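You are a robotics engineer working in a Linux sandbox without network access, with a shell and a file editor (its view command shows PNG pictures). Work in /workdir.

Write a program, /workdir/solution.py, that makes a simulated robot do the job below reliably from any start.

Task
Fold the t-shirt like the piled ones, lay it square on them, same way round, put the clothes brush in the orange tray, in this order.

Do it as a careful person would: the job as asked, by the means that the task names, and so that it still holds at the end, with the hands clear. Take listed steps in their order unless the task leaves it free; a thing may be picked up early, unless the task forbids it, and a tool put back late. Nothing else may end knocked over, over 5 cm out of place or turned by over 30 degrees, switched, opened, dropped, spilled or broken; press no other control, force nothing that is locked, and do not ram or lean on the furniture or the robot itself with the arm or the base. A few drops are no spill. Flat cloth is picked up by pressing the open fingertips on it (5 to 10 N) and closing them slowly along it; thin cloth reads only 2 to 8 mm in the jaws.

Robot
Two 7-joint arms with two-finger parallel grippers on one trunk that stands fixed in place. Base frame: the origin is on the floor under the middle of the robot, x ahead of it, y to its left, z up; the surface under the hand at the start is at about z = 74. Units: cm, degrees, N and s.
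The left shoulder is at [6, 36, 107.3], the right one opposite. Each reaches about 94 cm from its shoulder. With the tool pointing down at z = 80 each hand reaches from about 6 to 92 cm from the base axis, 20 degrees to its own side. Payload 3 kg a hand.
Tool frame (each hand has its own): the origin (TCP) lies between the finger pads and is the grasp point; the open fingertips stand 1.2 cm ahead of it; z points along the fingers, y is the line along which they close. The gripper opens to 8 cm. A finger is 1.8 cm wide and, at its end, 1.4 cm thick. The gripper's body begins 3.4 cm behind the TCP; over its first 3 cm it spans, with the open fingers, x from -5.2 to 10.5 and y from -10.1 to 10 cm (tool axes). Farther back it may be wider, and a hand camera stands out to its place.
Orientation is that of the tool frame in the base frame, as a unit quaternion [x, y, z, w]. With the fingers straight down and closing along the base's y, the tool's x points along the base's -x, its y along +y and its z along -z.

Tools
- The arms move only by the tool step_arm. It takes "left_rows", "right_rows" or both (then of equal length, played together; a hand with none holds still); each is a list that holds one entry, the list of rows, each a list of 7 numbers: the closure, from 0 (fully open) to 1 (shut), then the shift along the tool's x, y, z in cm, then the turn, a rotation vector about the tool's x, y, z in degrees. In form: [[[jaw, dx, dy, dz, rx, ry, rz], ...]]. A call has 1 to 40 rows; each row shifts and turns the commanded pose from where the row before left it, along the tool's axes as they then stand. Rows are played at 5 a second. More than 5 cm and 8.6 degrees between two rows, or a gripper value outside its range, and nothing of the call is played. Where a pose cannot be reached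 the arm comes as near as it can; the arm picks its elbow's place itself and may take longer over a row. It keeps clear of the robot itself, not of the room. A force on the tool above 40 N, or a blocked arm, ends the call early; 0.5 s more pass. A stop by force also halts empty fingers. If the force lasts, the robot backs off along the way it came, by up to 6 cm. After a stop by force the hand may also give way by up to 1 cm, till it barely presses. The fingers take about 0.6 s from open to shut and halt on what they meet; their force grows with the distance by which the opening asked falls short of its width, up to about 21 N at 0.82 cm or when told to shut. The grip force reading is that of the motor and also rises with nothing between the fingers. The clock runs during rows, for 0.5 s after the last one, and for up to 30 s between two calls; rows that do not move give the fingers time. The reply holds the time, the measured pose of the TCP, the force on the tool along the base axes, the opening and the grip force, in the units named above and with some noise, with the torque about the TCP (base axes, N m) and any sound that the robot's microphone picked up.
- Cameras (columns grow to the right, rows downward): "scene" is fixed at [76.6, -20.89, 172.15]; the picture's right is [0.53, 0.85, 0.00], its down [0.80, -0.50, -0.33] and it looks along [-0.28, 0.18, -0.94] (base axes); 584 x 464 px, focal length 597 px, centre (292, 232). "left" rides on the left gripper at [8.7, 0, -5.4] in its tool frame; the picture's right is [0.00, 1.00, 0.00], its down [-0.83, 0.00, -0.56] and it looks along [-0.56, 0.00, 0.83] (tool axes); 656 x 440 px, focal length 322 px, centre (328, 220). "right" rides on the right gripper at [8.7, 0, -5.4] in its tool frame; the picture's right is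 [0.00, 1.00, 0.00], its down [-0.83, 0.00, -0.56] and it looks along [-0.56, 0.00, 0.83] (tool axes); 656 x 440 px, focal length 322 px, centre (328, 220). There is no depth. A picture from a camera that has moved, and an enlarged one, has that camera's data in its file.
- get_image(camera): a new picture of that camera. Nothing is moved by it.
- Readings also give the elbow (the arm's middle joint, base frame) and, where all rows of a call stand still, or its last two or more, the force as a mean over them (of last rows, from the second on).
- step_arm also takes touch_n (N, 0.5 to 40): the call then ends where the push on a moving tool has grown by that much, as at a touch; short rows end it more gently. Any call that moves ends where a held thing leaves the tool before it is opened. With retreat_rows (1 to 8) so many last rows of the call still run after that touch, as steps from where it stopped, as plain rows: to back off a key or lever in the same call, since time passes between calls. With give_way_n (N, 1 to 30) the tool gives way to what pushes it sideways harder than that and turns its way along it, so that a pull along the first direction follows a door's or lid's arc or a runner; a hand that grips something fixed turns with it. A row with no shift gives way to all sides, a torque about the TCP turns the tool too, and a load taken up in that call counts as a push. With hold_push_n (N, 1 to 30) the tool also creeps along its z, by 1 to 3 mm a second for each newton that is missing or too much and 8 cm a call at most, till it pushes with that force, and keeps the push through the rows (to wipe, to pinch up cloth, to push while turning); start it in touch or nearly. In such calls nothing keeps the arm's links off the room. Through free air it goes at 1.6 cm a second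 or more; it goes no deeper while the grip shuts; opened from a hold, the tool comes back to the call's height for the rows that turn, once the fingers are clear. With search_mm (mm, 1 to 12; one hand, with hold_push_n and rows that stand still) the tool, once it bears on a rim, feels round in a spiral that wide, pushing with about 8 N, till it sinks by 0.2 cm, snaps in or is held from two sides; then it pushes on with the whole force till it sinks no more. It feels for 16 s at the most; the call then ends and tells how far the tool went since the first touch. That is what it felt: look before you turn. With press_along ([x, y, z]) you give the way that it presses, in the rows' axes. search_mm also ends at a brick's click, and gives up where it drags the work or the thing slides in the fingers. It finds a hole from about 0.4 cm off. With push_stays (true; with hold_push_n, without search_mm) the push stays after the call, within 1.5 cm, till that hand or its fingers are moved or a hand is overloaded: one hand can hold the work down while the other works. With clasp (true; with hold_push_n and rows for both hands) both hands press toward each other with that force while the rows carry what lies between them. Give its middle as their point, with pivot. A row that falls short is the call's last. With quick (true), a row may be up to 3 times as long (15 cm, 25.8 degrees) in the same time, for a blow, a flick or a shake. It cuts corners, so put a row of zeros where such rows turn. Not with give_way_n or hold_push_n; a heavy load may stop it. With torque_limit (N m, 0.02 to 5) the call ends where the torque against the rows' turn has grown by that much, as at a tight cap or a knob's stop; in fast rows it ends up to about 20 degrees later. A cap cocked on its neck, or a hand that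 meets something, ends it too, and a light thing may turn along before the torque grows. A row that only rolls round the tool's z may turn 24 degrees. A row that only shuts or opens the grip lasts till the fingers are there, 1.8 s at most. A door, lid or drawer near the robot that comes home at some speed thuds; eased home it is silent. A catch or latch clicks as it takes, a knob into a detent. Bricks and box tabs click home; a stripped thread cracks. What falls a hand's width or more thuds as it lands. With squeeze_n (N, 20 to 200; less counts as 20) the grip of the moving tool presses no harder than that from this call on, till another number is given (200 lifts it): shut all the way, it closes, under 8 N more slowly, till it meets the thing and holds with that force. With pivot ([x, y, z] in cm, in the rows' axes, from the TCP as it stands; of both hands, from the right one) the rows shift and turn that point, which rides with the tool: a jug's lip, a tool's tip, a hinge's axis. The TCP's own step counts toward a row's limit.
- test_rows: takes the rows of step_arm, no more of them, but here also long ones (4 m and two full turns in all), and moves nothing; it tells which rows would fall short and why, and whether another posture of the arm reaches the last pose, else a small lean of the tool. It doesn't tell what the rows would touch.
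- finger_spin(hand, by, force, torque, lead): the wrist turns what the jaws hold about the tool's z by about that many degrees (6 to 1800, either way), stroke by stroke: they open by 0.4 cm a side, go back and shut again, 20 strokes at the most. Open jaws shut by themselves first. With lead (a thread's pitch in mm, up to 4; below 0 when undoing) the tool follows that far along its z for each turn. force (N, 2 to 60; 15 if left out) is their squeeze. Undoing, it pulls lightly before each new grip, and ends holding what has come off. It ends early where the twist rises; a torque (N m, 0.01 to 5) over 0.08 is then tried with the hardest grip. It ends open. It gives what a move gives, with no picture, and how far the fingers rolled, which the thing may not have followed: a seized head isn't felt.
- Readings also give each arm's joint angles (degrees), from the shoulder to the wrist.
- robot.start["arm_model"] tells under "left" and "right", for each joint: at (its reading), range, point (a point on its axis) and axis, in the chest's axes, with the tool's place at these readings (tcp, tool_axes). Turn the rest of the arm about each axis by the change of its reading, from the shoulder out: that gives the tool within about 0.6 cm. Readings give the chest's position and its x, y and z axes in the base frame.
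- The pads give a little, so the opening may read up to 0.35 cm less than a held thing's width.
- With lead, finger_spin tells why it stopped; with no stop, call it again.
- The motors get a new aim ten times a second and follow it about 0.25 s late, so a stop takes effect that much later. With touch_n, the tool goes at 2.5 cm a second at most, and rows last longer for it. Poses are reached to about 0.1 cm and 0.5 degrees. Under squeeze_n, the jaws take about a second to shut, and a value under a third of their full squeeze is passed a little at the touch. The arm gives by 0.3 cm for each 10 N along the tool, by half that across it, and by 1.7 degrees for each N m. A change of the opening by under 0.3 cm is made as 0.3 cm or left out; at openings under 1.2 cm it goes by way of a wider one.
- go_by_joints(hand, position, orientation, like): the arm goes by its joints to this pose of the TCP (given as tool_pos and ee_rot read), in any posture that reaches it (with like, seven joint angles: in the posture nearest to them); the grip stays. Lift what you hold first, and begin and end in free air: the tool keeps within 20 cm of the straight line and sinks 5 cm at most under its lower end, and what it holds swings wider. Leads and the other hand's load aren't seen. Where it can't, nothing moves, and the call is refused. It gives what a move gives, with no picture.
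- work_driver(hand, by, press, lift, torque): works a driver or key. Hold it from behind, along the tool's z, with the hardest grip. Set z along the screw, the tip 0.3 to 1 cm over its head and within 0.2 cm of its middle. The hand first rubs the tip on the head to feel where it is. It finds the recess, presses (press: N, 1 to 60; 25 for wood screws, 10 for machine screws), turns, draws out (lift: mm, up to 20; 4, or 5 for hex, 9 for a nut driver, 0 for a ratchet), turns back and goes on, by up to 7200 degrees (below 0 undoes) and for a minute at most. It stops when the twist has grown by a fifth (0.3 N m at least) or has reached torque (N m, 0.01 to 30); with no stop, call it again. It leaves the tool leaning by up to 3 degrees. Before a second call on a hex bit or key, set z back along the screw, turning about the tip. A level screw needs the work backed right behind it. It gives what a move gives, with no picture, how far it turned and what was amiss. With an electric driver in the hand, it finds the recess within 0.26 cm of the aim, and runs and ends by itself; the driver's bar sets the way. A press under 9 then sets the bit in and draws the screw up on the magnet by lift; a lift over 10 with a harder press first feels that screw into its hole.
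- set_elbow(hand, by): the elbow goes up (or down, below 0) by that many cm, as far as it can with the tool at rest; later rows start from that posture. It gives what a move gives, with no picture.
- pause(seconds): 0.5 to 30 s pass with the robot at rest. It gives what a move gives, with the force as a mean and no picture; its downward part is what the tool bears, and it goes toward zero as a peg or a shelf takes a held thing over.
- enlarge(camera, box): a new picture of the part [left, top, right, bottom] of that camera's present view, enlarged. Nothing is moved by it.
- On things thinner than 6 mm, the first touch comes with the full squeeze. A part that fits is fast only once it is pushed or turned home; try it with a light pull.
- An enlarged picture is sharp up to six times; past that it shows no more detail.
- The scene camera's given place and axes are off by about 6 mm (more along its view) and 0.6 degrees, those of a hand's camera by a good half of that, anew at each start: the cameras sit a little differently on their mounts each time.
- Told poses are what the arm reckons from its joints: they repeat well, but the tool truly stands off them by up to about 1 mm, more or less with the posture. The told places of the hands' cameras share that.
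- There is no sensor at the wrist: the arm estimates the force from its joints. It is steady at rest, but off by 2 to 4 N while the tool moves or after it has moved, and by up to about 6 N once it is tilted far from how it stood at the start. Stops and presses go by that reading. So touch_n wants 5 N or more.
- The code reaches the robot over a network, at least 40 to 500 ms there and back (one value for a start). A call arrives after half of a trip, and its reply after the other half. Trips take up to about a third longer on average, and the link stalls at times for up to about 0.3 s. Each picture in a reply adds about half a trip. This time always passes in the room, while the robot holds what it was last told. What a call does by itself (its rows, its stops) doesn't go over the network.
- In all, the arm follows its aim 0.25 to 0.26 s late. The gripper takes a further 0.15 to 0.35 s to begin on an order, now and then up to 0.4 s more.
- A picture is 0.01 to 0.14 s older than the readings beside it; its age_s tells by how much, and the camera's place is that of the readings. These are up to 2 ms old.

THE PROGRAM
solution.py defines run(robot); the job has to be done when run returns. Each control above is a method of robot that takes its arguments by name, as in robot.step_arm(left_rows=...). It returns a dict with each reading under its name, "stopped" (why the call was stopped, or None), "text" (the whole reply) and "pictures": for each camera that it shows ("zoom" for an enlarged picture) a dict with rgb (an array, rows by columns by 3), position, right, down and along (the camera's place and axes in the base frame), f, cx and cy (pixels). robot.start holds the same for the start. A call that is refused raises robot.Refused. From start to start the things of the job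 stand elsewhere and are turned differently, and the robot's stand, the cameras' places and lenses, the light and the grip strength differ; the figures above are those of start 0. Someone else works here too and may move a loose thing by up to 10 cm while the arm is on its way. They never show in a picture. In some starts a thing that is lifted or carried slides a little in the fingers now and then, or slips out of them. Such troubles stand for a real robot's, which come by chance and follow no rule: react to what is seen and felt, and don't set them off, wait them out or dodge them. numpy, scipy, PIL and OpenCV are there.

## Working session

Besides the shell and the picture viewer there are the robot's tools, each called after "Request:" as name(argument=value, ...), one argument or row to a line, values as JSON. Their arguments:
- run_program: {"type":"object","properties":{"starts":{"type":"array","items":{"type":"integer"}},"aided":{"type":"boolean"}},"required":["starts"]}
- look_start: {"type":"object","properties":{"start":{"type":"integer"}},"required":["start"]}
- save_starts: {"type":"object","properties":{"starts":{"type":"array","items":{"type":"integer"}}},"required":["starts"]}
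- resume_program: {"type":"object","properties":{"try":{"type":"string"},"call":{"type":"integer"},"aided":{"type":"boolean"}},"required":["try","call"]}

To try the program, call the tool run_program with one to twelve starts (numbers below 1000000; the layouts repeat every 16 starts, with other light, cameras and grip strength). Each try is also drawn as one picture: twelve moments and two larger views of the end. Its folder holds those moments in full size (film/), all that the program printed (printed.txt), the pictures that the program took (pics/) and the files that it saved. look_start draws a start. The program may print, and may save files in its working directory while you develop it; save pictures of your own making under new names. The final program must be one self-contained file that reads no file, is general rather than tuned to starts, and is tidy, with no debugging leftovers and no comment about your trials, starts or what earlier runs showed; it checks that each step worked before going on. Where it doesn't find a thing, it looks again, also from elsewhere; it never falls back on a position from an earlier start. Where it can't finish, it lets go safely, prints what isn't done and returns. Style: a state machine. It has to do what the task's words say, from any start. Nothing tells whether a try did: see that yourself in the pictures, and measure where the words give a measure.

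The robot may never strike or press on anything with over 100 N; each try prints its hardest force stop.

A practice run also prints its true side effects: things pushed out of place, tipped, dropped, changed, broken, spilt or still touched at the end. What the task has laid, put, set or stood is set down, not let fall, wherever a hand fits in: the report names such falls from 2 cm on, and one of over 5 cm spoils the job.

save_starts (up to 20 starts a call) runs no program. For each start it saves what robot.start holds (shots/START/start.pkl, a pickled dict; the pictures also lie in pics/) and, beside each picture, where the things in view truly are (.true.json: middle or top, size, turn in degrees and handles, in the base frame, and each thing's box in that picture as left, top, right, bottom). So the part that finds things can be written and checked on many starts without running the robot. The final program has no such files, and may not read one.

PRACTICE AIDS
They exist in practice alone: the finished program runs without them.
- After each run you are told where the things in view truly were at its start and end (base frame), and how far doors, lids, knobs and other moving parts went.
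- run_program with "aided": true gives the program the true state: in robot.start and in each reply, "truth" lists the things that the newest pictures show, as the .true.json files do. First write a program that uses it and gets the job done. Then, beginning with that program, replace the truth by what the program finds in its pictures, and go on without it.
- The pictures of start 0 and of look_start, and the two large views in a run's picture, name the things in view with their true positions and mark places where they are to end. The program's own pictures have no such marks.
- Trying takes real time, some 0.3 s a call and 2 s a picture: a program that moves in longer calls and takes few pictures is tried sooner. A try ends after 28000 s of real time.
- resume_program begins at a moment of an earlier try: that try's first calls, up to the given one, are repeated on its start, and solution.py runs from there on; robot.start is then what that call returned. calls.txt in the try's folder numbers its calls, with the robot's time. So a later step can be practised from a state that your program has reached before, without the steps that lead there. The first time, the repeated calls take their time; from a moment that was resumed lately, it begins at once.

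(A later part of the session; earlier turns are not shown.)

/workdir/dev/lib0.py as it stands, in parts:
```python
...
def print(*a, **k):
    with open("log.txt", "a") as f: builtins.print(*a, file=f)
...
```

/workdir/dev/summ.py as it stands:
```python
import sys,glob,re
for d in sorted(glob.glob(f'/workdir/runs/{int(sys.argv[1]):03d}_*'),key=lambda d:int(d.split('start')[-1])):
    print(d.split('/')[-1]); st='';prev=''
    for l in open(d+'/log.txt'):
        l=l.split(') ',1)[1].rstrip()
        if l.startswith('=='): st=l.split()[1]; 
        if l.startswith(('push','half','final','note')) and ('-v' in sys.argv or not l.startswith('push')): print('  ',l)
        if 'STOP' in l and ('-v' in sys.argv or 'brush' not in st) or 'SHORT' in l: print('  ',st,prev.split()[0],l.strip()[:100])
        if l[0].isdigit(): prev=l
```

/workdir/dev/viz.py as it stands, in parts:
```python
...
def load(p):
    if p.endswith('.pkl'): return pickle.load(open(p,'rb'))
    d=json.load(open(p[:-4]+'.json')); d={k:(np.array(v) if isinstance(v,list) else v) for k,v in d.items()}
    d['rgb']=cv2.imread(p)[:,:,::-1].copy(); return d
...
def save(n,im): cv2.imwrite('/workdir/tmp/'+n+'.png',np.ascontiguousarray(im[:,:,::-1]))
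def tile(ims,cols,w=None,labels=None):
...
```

Request:
run_program(
  starts=[0,1,3,4,5,6,7,8,10,12,14,15],
  aided=true,
)

```text
start 0: the program ran to its end; ended at 463 s after 298 calls; force stops 0; side effects: crew tray was pushed out of place; picture: runs/068_start0/film.png
truly, at the start (base frame, cm): purple t-shirt middle [63.6, -33.6, 75.1], its own corners (two of the hem, then the upper outer ends) [[61.9, -19.8, 77.4], [93.6, -29.3, 74.2], [54.4, -3.1, 74.1], [64.2, -67.0, 74.1]], the middle of its top edge [42.0, -39.3, 74.2], 53% lying open; clothes brush middle [58.6, 3.2, 75.8], turned 172.0 degrees; crew tray top [77.0, 10.0, 74.4], turned -90.0 degrees; orange tray middle [77.0, 10.0, 75.7], turned -90.0 degrees
truly, at the end (base frame, cm): purple t-shirt middle [52.7, -86.5, 81.2], its own corners (two of the hem, then the upper outer ends) [[64.4, -80.4, 80.2], [61.4, -84.7, 80.2], [55.4, -85.3, 80.0], [60.5, -87.9, 81.6]], the middle of its top edge [72.0, -81.9, 80.0], 29% lying open; clothes brush middle [78.0, 8.8, 77.8], turned 90.0 degrees; crew tray top [75.3, -3.5, 74.4], turned -91.0 degrees
hems [6.7 6.5]
edge 4.8
check 1.3 [ 0.5 -0. ]
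Trouble in stow_brush: too many attempts
Trouble in stow_brush: too many attempts
Not done: put the brush in the tray

start 1: the program ran to its end; ended at 389 s after 185 calls; force stops 1, the hardest at 40 N; side effects: none; picture: runs/068_start1/film.png
truly, at the start (base frame, cm): purple t-shirt middle [48.0, -17.5, 75.1], its own corners (two of the hem, then the upper outer ends) [[46.2, -3.7, 77.4], [77.9, -13.1, 74.2], [38.7, 12.9, 74.1], [48.8, -50.9, 74.1]], the middle of its top edge [26.4, -23.4, 74.2], 53% lying open; clothes brush middle [41.1, 28.7, 75.8], turned 164.0 degrees; crew tray top [62.0, 25.0, 74.4], turned -90.0 degrees; orange tray middle [62.0, 25.0, 75.7], turned -90.0 degrees
truly, at the end (base frame, cm): purple t-shirt middle [42.5, -75.2, 80.8], its own corners (two of the hem, then the upper outer ends) [[32.0, -83.7, 76.0], [43.0, -70.4, 80.0], [51.0, -74.0, 80.0], [52.7, -73.5, 80.9]], the middle of its top edge [64.1, -67.9, 80.0], 32% lying open; clothes brush middle [62.2, 25.5, 76.2], turned 90.0 degrees; crew tray top [62.2, 25.0, 74.4], turned -90.0 degrees; orange tray middle [62.2, 25.0, 75.7], turned -90.0 degrees; folded purple t-shirt middle [48.5, -71.9, 78.9], turned -78.0 degrees; folded purple t-shirt middle [48.5, -71.3, 76.9], turned -77.0 degrees; folded purple t-shirt middle [49.7, -71.7, 75.0], turned -79.0 degrees
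hems [3.9 4.2]
edge 2.9
check 2.5 [1.1 0. ]
Not done: fold the t-shirt neatly and lay it square on the pile

start 3: the program ran to its end; ended at 310 s after 156 calls; force stops 0; side effects: none; picture: runs/068_start3/film.png
truly, at the start (base frame, cm): purple t-shirt middle [63.1, -28.2, 75.1], its own corners (two of the hem, then the upper outer ends) [[61.2, -14.4, 77.4], [93.0, -23.7, 74.2], [53.7, 2.2, 74.1], [64.0, -61.6, 74.1]], the middle of its top edge [41.5, -34.2, 74.2], 53% lying open; clothes brush middle [47.3, 12.5, 75.8], turned -86.0 degrees; crew tray top [77.0, 15.0, 74.4], turned -90.0 degrees; orange tray middle [77.0, 15.0, 75.7], turned -90.0 degrees
truly, at the end (base frame, cm): purple t-shirt middle [51.9, -79.4, 81.1], its own corners (two of the hem, then the upper outer ends) [[66.1, -77.1, 80.1], [60.3, -80.3, 80.0], [53.7, -78.3, 80.0], [58.8, -84.6, 81.5]], the middle of its top edge [71.5, -82.8, 80.0], 29% lying open; clothes brush middle [76.9, 15.3, 76.2], turned -90.0 degrees; crew tray top [77.1, 14.9, 74.4], turned -90.0 degrees
hems [6.9 7.5]
edge 5.2
check 2.8 [0.3 0.5]
Not done: fold the t-shirt neatly and lay it square on the pile

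start 4: the program ran to its end; ended at 326 s after 156 calls; force stops 0; side effects: none; picture: runs/068_start4/film.png
truly, at the start (base frame, cm): purple t-shirt middle [55.3, -23.1, 75.1], its own corners (two of the hem, then the upper outer ends) [[53.7, -9.2, 77.4], [85.3, -19.0, 74.2], [46.4, 7.5, 74.1], [55.7, -56.5, 74.1]], the middle of its top edge [33.6, -28.7, 74.2], 53% lying open; clothes brush middle [48.0, 19.1, 75.8], turned 22.0 degrees; crew tray top [72.0, 20.0, 74.4], turned -90.0 degrees; orange tray middle [72.0, 20.0, 75.7], turned -90.0 degrees
truly, at the end (base frame, cm): purple t-shirt middle [50.9, -77.1, 81.1], its own corners (two of the hem, then the upper outer ends) [[62.9, -71.8, 80.1], [58.8, -74.8, 80.8], [55.7, -73.7, 80.0], [58.6, -76.5, 81.7]], the middle of its top edge [70.2, -77.2, 80.0], 30% lying open; clothes brush middle [72.4, 20.0, 76.2], turned 90.0 degrees; crew tray top [72.3, 20.0, 74.4], turned -90.0 degrees; orange tray middle [72.3, 20.0, 75.7], turned -90.0 degrees
hems [7.1 7. ]
edge 5.6
check 1.0 [ 1.8 -0.9]
The job is done.

start 5: the program ran to its end; ended at 328 s after 156 calls; force stops 0; side effects: none; picture: runs/068_start5/film.png
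truly, at the start (base frame, cm): purple t-shirt middle [51.8, -19.4, 75.1], its own corners (two of the hem, then the upper outer ends) [[50.1, -5.6, 77.4], [81.7, -15.1, 74.2], [42.6, 11.1, 74.1], [52.4, -52.8, 74.1]], the middle of its top edge [30.2, -25.2, 74.2], 53% lying open; clothes brush middle [55.6, 33.0, 75.8], turned 79.0 degrees; crew tray top [67.0, 25.0, 74.4], turned -90.0 degrees; orange tray middle [67.0, 25.0, 75.7], turned -90.0 degrees
truly, at the end (base frame, cm): purple t-shirt middle [44.7, -70.5, 81.1], its own corners (two of the hem, then the upper outer ends) [[56.0, -69.4, 80.3], [55.4, -68.4, 80.0], [48.8, -70.2, 80.0], [51.6, -71.5, 81.2]], the middle of its top edge [63.6, -69.3, 80.0], 29% lying open; clothes brush middle [66.8, 25.0, 76.2], turned 90.0 degrees; crew tray top [67.0, 25.0, 74.4], turned -90.0 degrees; orange tray middle [67.0, 25.0, 75.7], turned -90.0 degrees; folded purple t-shirt middle [48.1, -69.8, 78.9], turned -87.0 degrees; folded purple t-shirt middle [48.1, -69.3, 76.9], turned -86.0 degrees; folded purple t-shirt middle [47.7, -69.8, 75.0], turned -88.0 degrees
hems [3.2 4.5]
edge 4.6
check 2.0 [ 0.7 -0.6]
The job is done.

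start 6: the program ran to its end; ended at 305 s after 156 calls; force stops 0; side effects: none; picture: runs/068_start6/film.png
truly, at the start (base frame, cm): purple t-shirt middle [56.8, -29.4, 75.1], its own corners (two of the hem, then the upper outer ends) [[55.0, -15.6, 77.4], [86.7, -25.1, 74.2], [47.6, 1.1, 74.1], [57.4, -62.8, 74.1]], the middle of its top edge [35.2, -35.2, 74.2], 53% lying open; clothes brush middle [46.6, 9.2, 75.8], turned -176.0 degrees; crew tray top [72.0, 15.0, 74.4], turned -90.0 degrees; orange tray middle [72.0, 15.0, 75.7], turned -90.0 degrees
truly, at the end (base frame, cm): purple t-shirt middle [53.4, -79.5, 81.2], its own corners (two of the hem, then the upper outer ends) [[64.3, -75.3, 80.2], [61.5, -79.5, 81.1], [58.4, -80.5, 80.0], [59.2, -81.8, 81.5]], the middle of its top edge [72.9, -77.1, 80.0], 29% lying open; clothes brush middle [72.3, 15.1, 76.2], turned -90.0 degrees; crew tray top [72.2, 14.9, 74.4], turned -90.0 degrees
hems [7.3 7.7]
edge 4.6
check 1.1 [ 2.1 -0.2]
The job is done.

start 7: the program ran to its end; ended at 349 s after 174 calls; force stops 0; side effects: none; picture: runs/068_start7/film.png
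truly, at the start (base frame, cm): purple t-shirt middle [61.8, -24.4, 75.1], its own corners (two of the hem, then the upper outer ends) [[60.1, -10.6, 77.4], [91.7, -20.1, 74.2], [52.6, 6.1, 74.1], [62.4, -57.8, 74.1]], the middle of its top edge [40.2, -30.2, 74.2], 53% lying open; clothes brush middle [60.7, 17.6, 75.8], turned -176.0 degrees; crew tray top [77.0, 20.0, 74.4], turned -90.0 degrees; orange tray middle [77.0, 20.0, 75.7], turned -90.0 degrees
truly, at the end (base frame, cm): purple t-shirt middle [61.7, -74.5, 81.0], its own corners (two of the hem, then the upper outer ends) [[76.3, -69.3, 80.0], [73.6, -79.4, 80.0], [63.7, -75.9, 80.0], [68.8, -77.2, 80.2]], the middle of its top edge [80.1, -76.0, 80.0], 30% lying open; clothes brush middle [78.3, 20.4, 76.2], turned -90.0 degrees; crew tray top [77.8, 20.0, 74.4], turned -90.0 degrees
hems [8.3 8.1]
edge 4.5
check 1.3 [0.9 0.8]
The job is done.

start 8: the program ran to its end; ended at 312 s after 164 calls; force stops 0; side effects: none; picture: runs/068_start8/film.png
truly, at the start (base frame, cm): purple t-shirt middle [55.5, -27.8, 75.1], its own corners (two of the hem, then the upper outer ends) [[53.8, -14.0, 77.4], [85.5, -23.6, 74.2], [46.4, 2.7, 74.1], [56.0, -61.2, 74.1]], the middle of its top edge [33.9, -33.5, 74.2], 53% lying open; clothes brush middle [41.2, 13.8, 75.8], turned -49.0 degrees; crew tray top [72.0, 15.0, 74.4], turned -90.0 degrees; orange tray middle [72.0, 15.0, 75.7], turned -90.0 degrees
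truly, at the end (base frame, cm): purple t-shirt middle [55.0, -82.0, 80.9], its own corners (two of the hem, then the upper outer ends) [[65.2, -80.3, 80.3], [64.1, -81.1, 80.0], [60.0, -84.0, 80.0], [61.6, -83.7, 81.7]], the middle of its top edge [74.5, -81.1, 80.0], 33% lying open; clothes brush middle [71.1, 14.3, 76.2], turned -90.0 degrees; crew tray top [71.6, 15.0, 74.4], turned -90.0 degrees
hems [3.4 4.7]
edge 4.3
check 2.7 [ 2.1 -0.5]
Not done: fold the t-shirt neatly and lay it square on the pile

start 10: the program ran to its end; ended at 323 s after 156 calls; force stops 0; side effects: none; picture: runs/068_start10/film.png
truly, at the start (base frame, cm): purple t-shirt middle [51.8, -14.4, 75.1], its own corners (two of the hem, then the upper outer ends) [[50.1, -0.6, 77.4], [81.7, -10.1, 74.2], [42.6, 16.1, 74.1], [52.4, -47.8, 74.1]], the middle of its top edge [30.2, -20.2, 74.2], 53% lying open; clothes brush middle [53.4, 28.4, 75.8], turned 71.0 degrees; crew tray top [67.0, 30.0, 74.4], turned -90.0 degrees; orange tray middle [67.0, 30.0, 75.7], turned -90.0 degrees
truly, at the end (base frame, cm): purple t-shirt middle [45.0, -68.2, 81.0], its own corners (two of the hem, then the upper outer ends) [[42.5, -67.8, 81.2], [54.4, -65.2, 80.0], [51.8, -65.3, 80.0], [56.1, -67.0, 80.9]], the middle of its top edge [67.0, -70.5, 80.0], 31% lying open; clothes brush middle [67.4, 30.3, 76.2], turned 90.0 degrees; crew tray top [67.3, 30.0, 74.4], turned -90.0 degrees; orange tray middle [67.3, 30.0, 75.7], turned -90.0 degrees; folded purple t-shirt middle [53.0, -66.3, 78.9], turned -98.0 degrees; folded purple t-shirt middle [53.2, -65.7, 76.9], turned -97.0 degrees; folded purple t-shirt middle [52.6, -66.2, 75.0], turned -99.0 degrees
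hems [6.4 5.4]
edge 5.1
check 2.6 [-1. -2.]
Not done: fold the t-shirt neatly and lay it square on the pile

start 12: the program ran to its end; ended at 406 s after 203 calls; force stops 0; side effects: crew pile was pushed out of place; picture: runs/068_start12/film.png
truly, at the start (base frame, cm): purple t-shirt middle [51.8, -34.4, 75.1], its own corners (two of the hem, then the upper outer ends) [[50.1, -20.6, 77.4], [81.7, -30.1, 74.2], [42.6, -3.9, 74.1], [52.4, -67.8, 74.1]], the middle of its top edge [30.2, -40.2, 74.2], 53% lying open; clothes brush middle [38.6, 11.5, 75.8], turned -23.0 degrees; crew tray top [67.0, 10.0, 74.4], turned -90.0 degrees; orange tray middle [67.0, 10.0, 75.7], turned -90.0 degrees
truly, at the end (base frame, cm): purple t-shirt middle [47.7, -38.3, 81.1], its own corners (two of the hem, then the upper outer ends) [[60.0, -33.2, 80.0], [57.5, -38.6, 80.3], [52.6, -37.4, 80.0], [53.9, -37.8, 81.2]], the middle of its top edge [68.0, -39.0, 80.0], 30% lying open; clothes brush middle [66.9, 9.5, 76.2], turned -90.0 degrees; crew tray top [67.0, 10.0, 74.4], turned -90.0 degrees; folded purple t-shirt middle [51.8, -36.8, 78.9], turned -94.0 degrees; folded purple t-shirt middle [51.9, -36.3, 76.9], turned -93.0 degrees
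hems [6.4 6. ]
edge 5.4
check 1.7 [ 0.8 -1.7]
Trouble in return_pile: too many attempts
Trouble in return_pile: too many attempts
Not done: put the pile back

start 14: the program ran to its end; ended at 289 s after 156 calls; force stops 0; side effects: none; picture: runs/068_start14/film.png
truly, at the start (base frame, cm): purple t-shirt middle [61.8, -24.4, 75.1], its own corners (two of the hem, then the upper outer ends) [[60.0, -10.6, 77.4], [91.7, -20.1, 74.2], [52.6, 6.1, 74.1], [62.4, -57.8, 74.1]], the middle of its top edge [40.2, -30.2, 74.2], 53% lying open; clothes brush middle [47.9, 17.1, 75.8], turned -75.0 degrees; crew tray top [77.0, 20.0, 74.4], turned -90.0 degrees; orange tray middle [77.0, 20.0, 75.7], turned -90.0 degrees
truly, at the end (base frame, cm): purple t-shirt middle [52.1, -73.2, 81.2], its own corners (two of the hem, then the upper outer ends) [[64.8, -71.5, 80.0], [61.6, -72.9, 80.0], [55.2, -73.0, 80.0], [59.4, -77.2, 81.5]], the middle of its top edge [71.4, -76.7, 80.0], 28% lying open; clothes brush middle [76.9, 20.3, 76.2], turned -90.0 degrees; crew tray top [77.0, 19.9, 74.4], turned -90.0 degrees; folded purple t-shirt middle [56.5, -73.8, 78.9], turned -100.0 degrees
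hems [8.9 8. ]
edge 5.3
check 2.4 [-0.1  0.1]
The job is done.

start 15: the program ran to its end; ended at 337 s after 156 calls; force stops 0; side effects: none; picture: runs/068_start15/film.png
truly, at the start (base frame, cm): purple t-shirt middle [62.5, -27.8, 75.1], its own corners (two of the hem, then the upper outer ends) [[60.8, -14.0, 77.4], [92.5, -23.6, 74.2], [53.4, 2.7, 74.3], [63.0, -61.2, 74.1]], the middle of its top edge [40.9, -33.5, 74.2], 53% lying open; clothes brush middle [56.6, 5.9, 75.8], turned -3.0 degrees; crew tray top [77.0, 15.0, 74.4], turned -90.0 degrees; orange tray middle [77.0, 15.0, 75.7], turned -90.0 degrees
truly, at the end (base frame, cm): purple t-shirt middle [54.8, -75.9, 81.1], its own corners (two of the hem, then the upper outer ends) [[66.3, -74.9, 80.4], [64.0, -76.6, 80.5], [59.1, -74.3, 80.0], [63.0, -76.8, 81.2]], the middle of its top edge [74.3, -78.8, 80.0], 32% lying open; clothes brush middle [77.4, 15.4, 76.2], turned -90.0 degrees; crew tray top [77.3, 15.0, 74.4], turned -90.0 degrees
hems [7.  7.1]
edge 5.2
check 1.6 [ 0.9 -0.1]
The job is done.
```

```bash
cd /workdir/dev; python3 summ.py 68 | cut -c1-120 | grep -v -E "^   (half|final)"; python3 tab.py 68; python3 tab2.py 68 | cut -c1-170; python3 endview.py 68 4 end
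```

```text
068_start0
068_start1
   grip_shoulders 38 STOP stopped in row 3 (right hand): the force on the tool passed its limit at 40 N (the readings ar
   return_pile 141 STOP stopped in row 4 (right hand): the force on the tool changed by as much as was asked; the comma
   return_pile 143 SHORT right hand out of reach, approached as far as the arm can: row 1 (row 1: the arm is stretched;
   return_pile 144 SHORT right hand out of reach, approached as far as the arm can: row 4 (row 4: the arm is stretched;
068_start3
068_start4
068_start5
068_start6
068_start7
   grip_shoulders 38 STOP stopped in row 8 (left hand): the held thing left the tool; the commanded pose is now the meas
   fetch_pile 57 SHORT right hand out of reach, approached as far as the arm can: row 2 (row 2: the arm is stretched;
   fetch_pile 58 SHORT right hand out of reach, approached as far as the arm can: row 2 (row 2: the arm is stretched;
068_start8
   return_pile 120 STOP stopped in row 2 (right hand): the force on the tool changed by as much as was asked; the comma
068_start10
068_start12
   return_pile 111 STOP stopped in row 3 (right hand): the force on the tool changed by as much as was asked; the comma
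   return_pile 119 STOP stopped in row 3 (right hand): the force on the tool changed by as much as was asked; the comma
   return_pile 127 STOP stopped in row 4 (right hand): the force on the tool changed by as much as was asked; the comma
   return_pile 135 STOP stopped in row 3 (right hand): the force on the tool changed by as much as was asked; the comma
   return_pile 143 STOP stopped in row 4 (right hand): the force on the tool changed by as much as was asked; the comma
   return_pile 151 STOP stopped in row 4 (right hand): the force on the tool changed by as much as was asked; the comma
   return_pile 159 STOP stopped in row 3 (right hand): the force on the tool changed by as much as was asked; the comma
   return_pile 167 STOP stopped in row 4 (right hand): the force on the tool changed by as much as was asked; the comma
068_start14
068_start15
068_0   L 36.7 hem 5.6/7.0 dr 1.6 | print 0.4/0.0 tilt -1.3 neck 15.9/-0.6 mid -3.8 top 84.4 | le 14.1/14.7 ri 14.4/15.3 fo 18.7/20.1 co 17.6
068_1   L 37.0 hem 7.1/6.7 dr 1.6 | print 1.1/0.1 tilt 6.0 neck 15.9/0.6 mid -6.8 top 85.0 | le 13.9/14.5 ri 14.9/16.9 fo 20.9/21.1 co 18.7
068_3   L 37.2 hem 7.0/6.1 dr 1.7 | print 0.3/0.6 tilt -4.1 neck 15.6/-1.0 mid -4.2 top 85.1 | le 13.8/14.3 ri 14.1/14.8 fo 19.3/21.4 co 17.2
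068_4   L 36.6 hem 5.7/6.2 dr 1.8 | print 1.8/-0.8 tilt -2.2 neck 16.8/-0.9 mid -2.5 top 83.9 | le 15.2/15.4 ri 14.7/14.9 fo 17.6/18.6 co 18.6
068_5   L 36.1 hem 6.2/5.4 dr 1.7 | print 0.7/-0.5 tilt -1.0 neck 15.4/-0.2 mid -3.6 top 84.2 | le 14.5/14.9 ri 13.6/13.8 fo 19.5/20.6 co 17.1
068_6   L 36.9 hem 6.5/6.7 dr 1.6 | print 2.1/-0.1 tilt -0.5 neck 17.2/0.4 mid -2.4 top 84.2 | le 13.8/14.2 ri 15.2/15.4 fo 17.4/18.1 co 19.0
068_7   L 36.7 hem 6.3/7.3 dr 1.7 | print 0.8/0.8 tilt -1.3 neck 16.1/-0.0 mid -2.3 top 84.3 | le 14.9/15.6 ri 15.0/15.2 fo 18.0/18.3 co 17.4
068_8   L 36.8 hem 9.2/4.6 dr 1.6 | print 2.1/-0.3 tilt 0.6 neck 16.8/0.8 mid -2.9 top 84.0 | le 14.3/14.7 ri 15.6/17.0 fo 18.8/19.7 co 18.6
068_10  L 36.0 hem 6.7/6.0 dr 1.7 | print -0.8/-2.1 tilt 1.7 neck 14.4/-1.7 mid -7.7 top 85.1 | le 13.4/13.8 ri 15.9/16.8 fo 21.1/21.1 co 16.7
068_12  L 37.4 hem 6.6/6.3 dr 1.6 | print 0.9/-1.7 tilt 0.2 neck 16.6/-0.6 mid -3.6 top 84.8 | le 14.2/15.0 ri 15.3/16.0 fo 18.6/19.7 co 18.0
068_14  L 36.8 hem 6.8/8.3 dr 1.6 | print -0.1/0.2 tilt -1.4 neck 15.3/-0.7 mid -4.3 top 84.2 | le 14.6/15.1 ri 13.1/13.2 fo 19.7/21.5 co 16.6
068_15  L 36.8 hem 7.4/6.6 dr 1.8 | print 0.9/-0.1 tilt -0.8 neck 15.7/-1.1 mid -4.2 top 85.0 | le 15.1/15.6 ri 15.0/15.3 fo 19.1/20.7 co 17.4
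068_0   w 0.51/0.71 0.44/0.71 R 7.8/-13.0 Lf 34.2/-13.3 neck0 1.7/-0.9 hem0 5.6/-24.6 7.0/20.6 | hem 8.7/2.3 5.0/-1.4 slv -0.9/-1.0 3.6/-4.4 mid -3.8/-1.8
068_1   w 0.75/0.37 0.66/0.37 R 8.5/-12.4 Lf 34.5/-13.5 neck0 4.5/-0.6 hem0 7.1/-26.1 6.7/19.8 | hem -18.4/-8.2 -5.2/2.5 slv 1.8/-2.6 3.6/-2.5 mid -6.8/-2.1
068_3   w 0.42/0.7 0.42/0.67 R 7.5/-13.3 Lf 34.7/-13.2 neck0 2.1/-1.2 hem0 7.0/-22.2 6.1/21.4 | hem 9.1/3.7 4.2/-0.7 slv -2.7/-0.1 3.5/-5.1 mid -4.2/-1.5
068_4   w 0.8/0.45 0.81/0.43 R 7.2/-13.4 Lf 34.2/-13.7 neck0 1.8/0.4 hem0 5.7/-24.1 6.2/21.8 | hem 9.6/4.6 5.3/1.7 slv 2.3/2.8 5.2/-0.0 mid -2.5/-0.6
068_5   w 0.76/0.76 0.68/0.76 R 7.9/-12.9 Lf 33.5/-14.0 neck0 2.7/-0.3 hem0 6.2/-25.4 5.4/19.4 | hem 7.7/0.1 7.1/1.2 slv 0.5/-0.3 3.2/-1.7 mid -3.6/-0.4
068_6   w 0.41/0.45 0.4/0.43 R 7.9/-12.7 Lf 34.4/-13.1 neck0 2.1/-0.0 hem0 6.5/-21.0 6.7/21.2 | hem 8.7/2.5 5.7/-1.6 slv 2.6/-2.5 3.3/-3.9 mid -2.4/-1.4
068_7   w 0.47/0.51 0.47/0.47 R 8.1/-12.7 Lf 34.2/-12.8 neck0 2.1/-0.2 hem0 6.3/-25.2 7.3/19.7 | hem 11.8/6.3 10.1/-4.1 slv -0.2/-1.5 5.1/-2.3 mid -2.3/-0.3
068_8   w 0.75/0.49 0.82/0.48 R 8.2/-12.6 Lf 34.3/-12.9 neck0 2.7/-0.1 hem0 9.2/-27.1 4.6/20.3 | hem 7.2/1.5 6.2/1.0 slv 2.2/-1.9 3.9/-1.9 mid -2.9/-0.8
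068_10  w 0.68/0.68 0.47/0.62 R 7.6/-13.2 Lf 33.5/-13.6 neck0 2.4/-0.1 hem0 6.7/-25.2 6.0/21.0 | hem -10.1/-2.3 1.3/1.9 slv -1.4/1.4 3.2/0.3 mid -7.7/-2.3
068_12  w 0.78/0.43 0.43/0.39 R 7.2/-13.4 Lf 34.9/-14.0 neck0 2.2/0.2 hem0 6.6/-24.3 6.3/22.8 | hem 8.2/4.7 6.2/-0.8 slv 1.2/0.1 2.5/-0.1 mid -3.6/-1.1
068_14  w 0.45/0.42 0.44/0.4 R 7.3/-13.2 Lf 34.3/-13.7 neck0 2.7/0.5 hem0 6.8/-25.2 8.3/19.3 | hem 8.0/3.2 5.0/1.3 slv -1.2/0.1 3.7/-3.4 mid -4.3/-0.6
068_15  w 0.49/0.45 0.45/0.43 R 7.5/-13.2 Lf 34.3/-13.9 neck0 2.1/0.1 hem0 7.4/-25.6 6.6/21.8 | hem 7.0/1.7 5.0/-0.3 slv -0.3/1.2 4.0/-0.7 mid -4.2/-1.1
```

View /workdir/tmp/a.png

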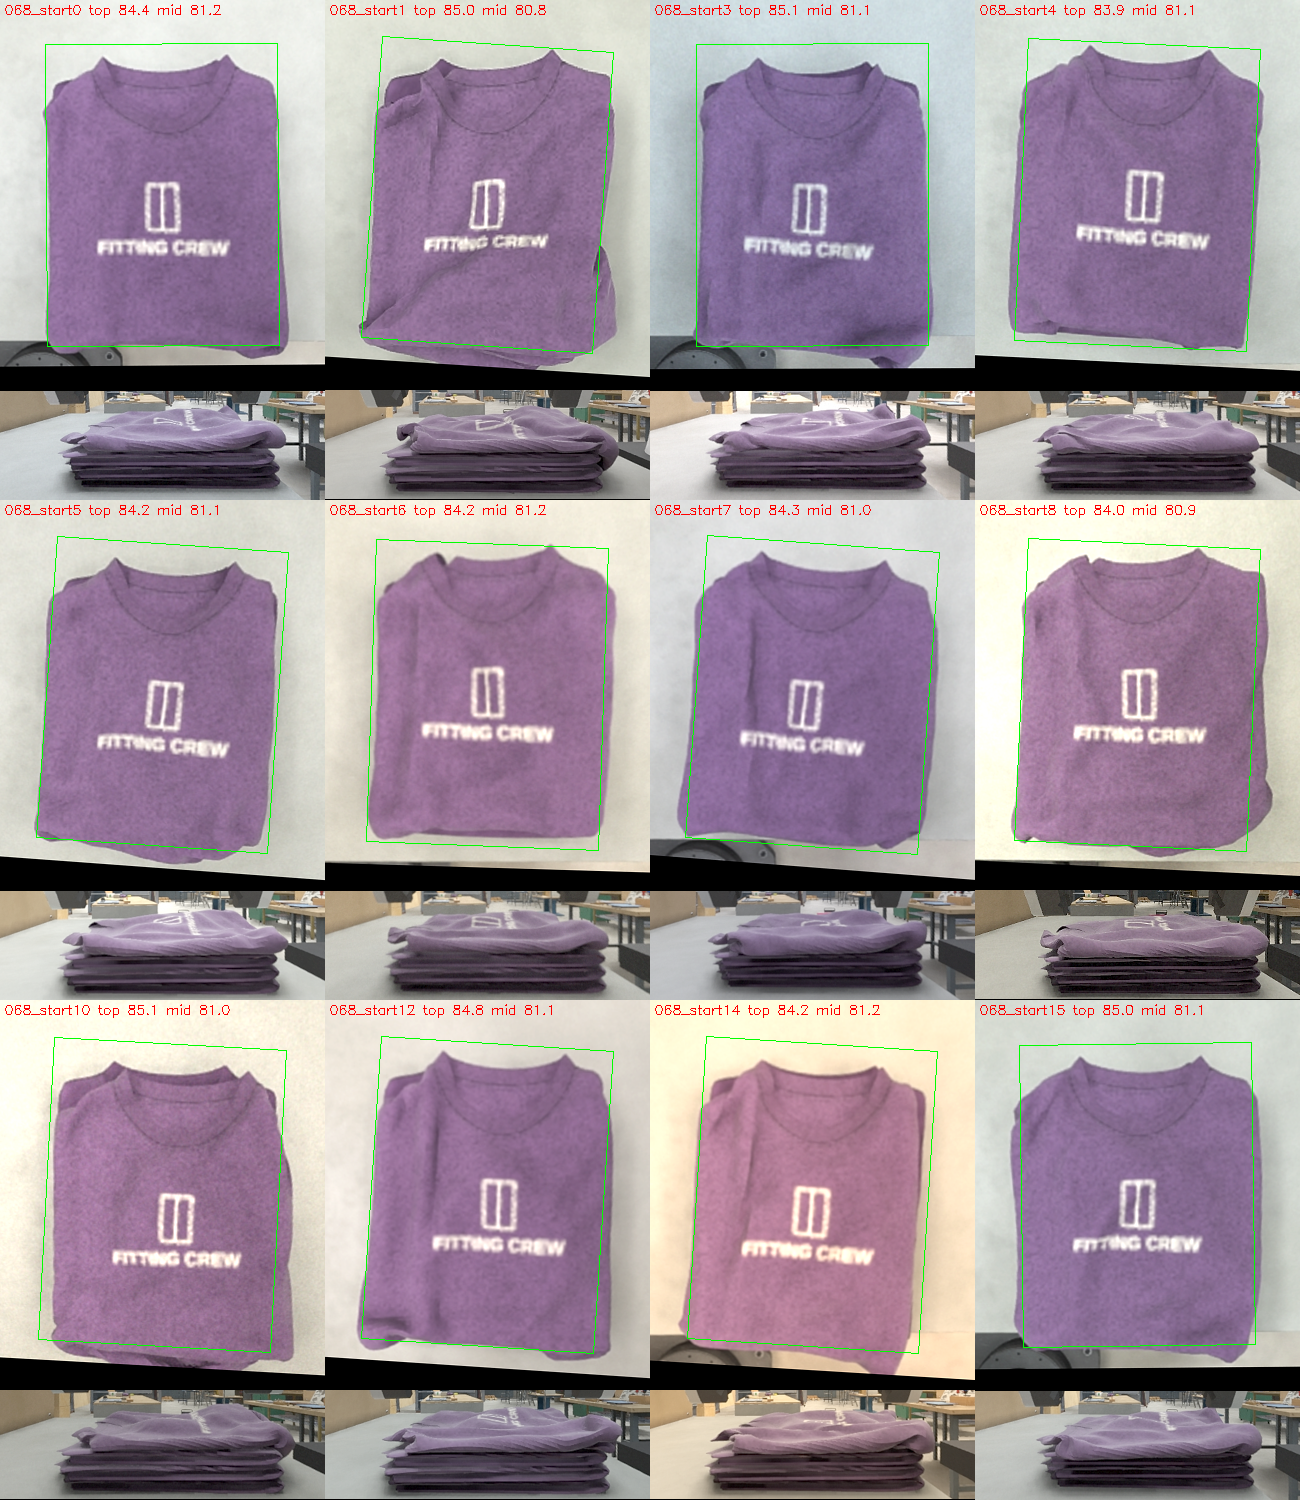

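```bash
cd /workdir; sed -n '/== return_tray/,$p' runs/068_start0/log.txt | sed -E 's/^\([0-9]+\) //; s/ r:\[.*//; s/ j=.*//' | grep -v go_b | head -48 | paste -sd'|' | fold -w 230; cd dev; python3 - <<'E'
from viz import *
d='/workdir/runs/068_start0'
fs=[f for f in sorted(glob.glob(d+'/snap_*_left.pkl')) if 'brush' in f or 'tray' in f]
fs=[f for f in fs if int(f.split('snap_')[1][:2])>=19][:8]
for f in fs: print(f.split('/')[-1],[(t['name'],t.get('centre'),t.get('yaw')) for t in load(f)['truth'] if t['name'] in('clothes brush','orange tray')])
save('a',tile([load(f)['rgb'] for f in fs],4,380,[f.split('snap_')[1][:14] for f in fs]))
E
```

```text
== return_tray after call 136|137 step 271.4 l:[46.0,35.9,106.0] F=0.4 w=7.04|final [55.9, -84.0] 9.7 home [56.3, -85.5] 8.1|140 step 276.6 l:[65.5,10.3,120.9] F=0.9 w=7.99|142 step 280.1 l:[80.1,9.8,80.0] F=0.5 w=7.99|143 step 28
1.8 l:[80.1,9.9,77.2] F=-0.2 w=7.99|144 step 283.9 l:[75.2,9.9,77.2] F=0.7 w=7.99|145 step 285.5 l:[75.2,9.9,98.0] F=-1.3 w=7.99|== return_tray after call 145|146 step 287.3 l:[65.9,9.9,120.8] F=-1.7 w=7.99|== stow_brush after cal
l 147|148 step 288.2 l:[65.4,10.2,120.5] F=-1.1 w=7.99|150 step 289.7 l:[69.1,27.0,120.4] F=-0.1 w=7.99|152 step 293.3 l:[81.8,27.0,85.9] F=-1.3 w=6.8|154 step 294.4 l:[81.7,26.8,80.2] F=0.9 w=6.8|155 step 296.6 l:[81.5,26.7,76.0]
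 F=-0.7 w=6.8|156 step 298.4 l:[81.5,26.6,76.0] F=-0.6 w=3.77|157 step 300.9 l:[78.0,10.2,80.6] F=0.8 w=3.77|159 step 301.8 l:[78.1,7.0,80.6] F=1.3 w=3.77|160 step 302.9 l:[78.0,6.8,80.6] F=-0.4 w=3.77|   STOP stopped in row 2 (le
ft hand): the force on the tool changed by as much as was asked; the commanded pose now li|161 step 304.1 l:[78.0,6.8,80.6] F=-0.4 w=5.75|162 step 305.6 l:[78.0,6.8,98.0] F=0.0 w=5.75|== check_brush after call 162|163 step 308.3 l
:[73.5,10.2,104.1] F=-1.1 w=7.96|== stow_brush after call 164|165 step 309.9 l:[65.6,10.3,120.5] F=-0.8 w=7.96|167 step 311.0 l:[63.7,6.7,120.7] F=-1.5 w=7.96|169 step 314.2 l:[79.3,9.0,86.0] F=-0.5 w=6.77|171 step 315.5 l:[79.3,9
.0,86.0] F=0.4 w=5.75|172 step 316.7 l:[79.3,9.0,97.9] F=-2.7 w=5.75|== check_brush after call 172|173 step 319.1 l:[67.3,-2.9,105.1] F=-0.7 w=7.96|== stow_brush after call 174|175 step 320.6 l:[59.4,-3.0,121.0] F=0.2 w=7.96|177 s
tep 321.9 l:[65.0,9.2,120.8] F=0.1 w=7.96|179 step 325.2 l:[79.4,9.4,86.0] F=-0.8 w=6.77|181 step 326.5 l:[79.4,9.4,86.1] F=-0.4 w=5.75|182 step 327.6 l:[79.4,9.4,98.0] F=-1.1 w=5.75|== check_brush after call 182|183 step 330.2 l:
[67.2,-2.4,105.0] F=-0.2 w=7.96|== stow_brush after call 184|185 step 331.7 l:[59.3,-2.4,121.0] F=-0.6 w=7.96|187 step 333.8 l:[65.1,9.1,120.7] F=-2.1 w=7.96|189 step 337.8 l:[79.0,9.2,86.1] F=-1.9 w=6.77|191 step 339.0 l:[79.0,9.
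3,86.1] F=-1.3 w=5.75|192 step 340.1 l:[79.0,9.2,98.0] F=-1.4 w=5.75|== check_brush after call 192
snap_31_return_tray_left.pkl [('clothes brush', [81.4, 26.8, 75.8], 90.0)]
snap_32_return_tray_left.pkl [('clothes brush', [81.4, 26.8, 75.8], 90.0)]
snap_33_stow_brush_left.pkl [('clothes brush', [81.4, 26.8, 75.8], 90.0)]
snap_34_stow_brush_left.pkl [('clothes brush', [81.4, 26.8, 75.8], 90.0)]
snap_35_stow_brush_left.pkl [('clothes brush', [81.4, 26.8, 75.8], 90.0), ('orange tray', [77.6, 10.0, 75.7], -90.0)]
snap_36_stow_brush_left.pkl [('clothes brush', [78.0, 12.2, 77.8], 90.0), ('orange tray', [75.5, -0.1, 75.7], -90.0)]
snap_37_check_brush_left.pkl [('clothes brush', [78.0, 8.8, 77.8], 90.0), ('orange tray', [75.3, -3.5, 75.7], -91.0)]
snap_38_stow_brush_left.pkl [('clothes brush', [78.0, 8.8, 77.8], 90.0)]
```

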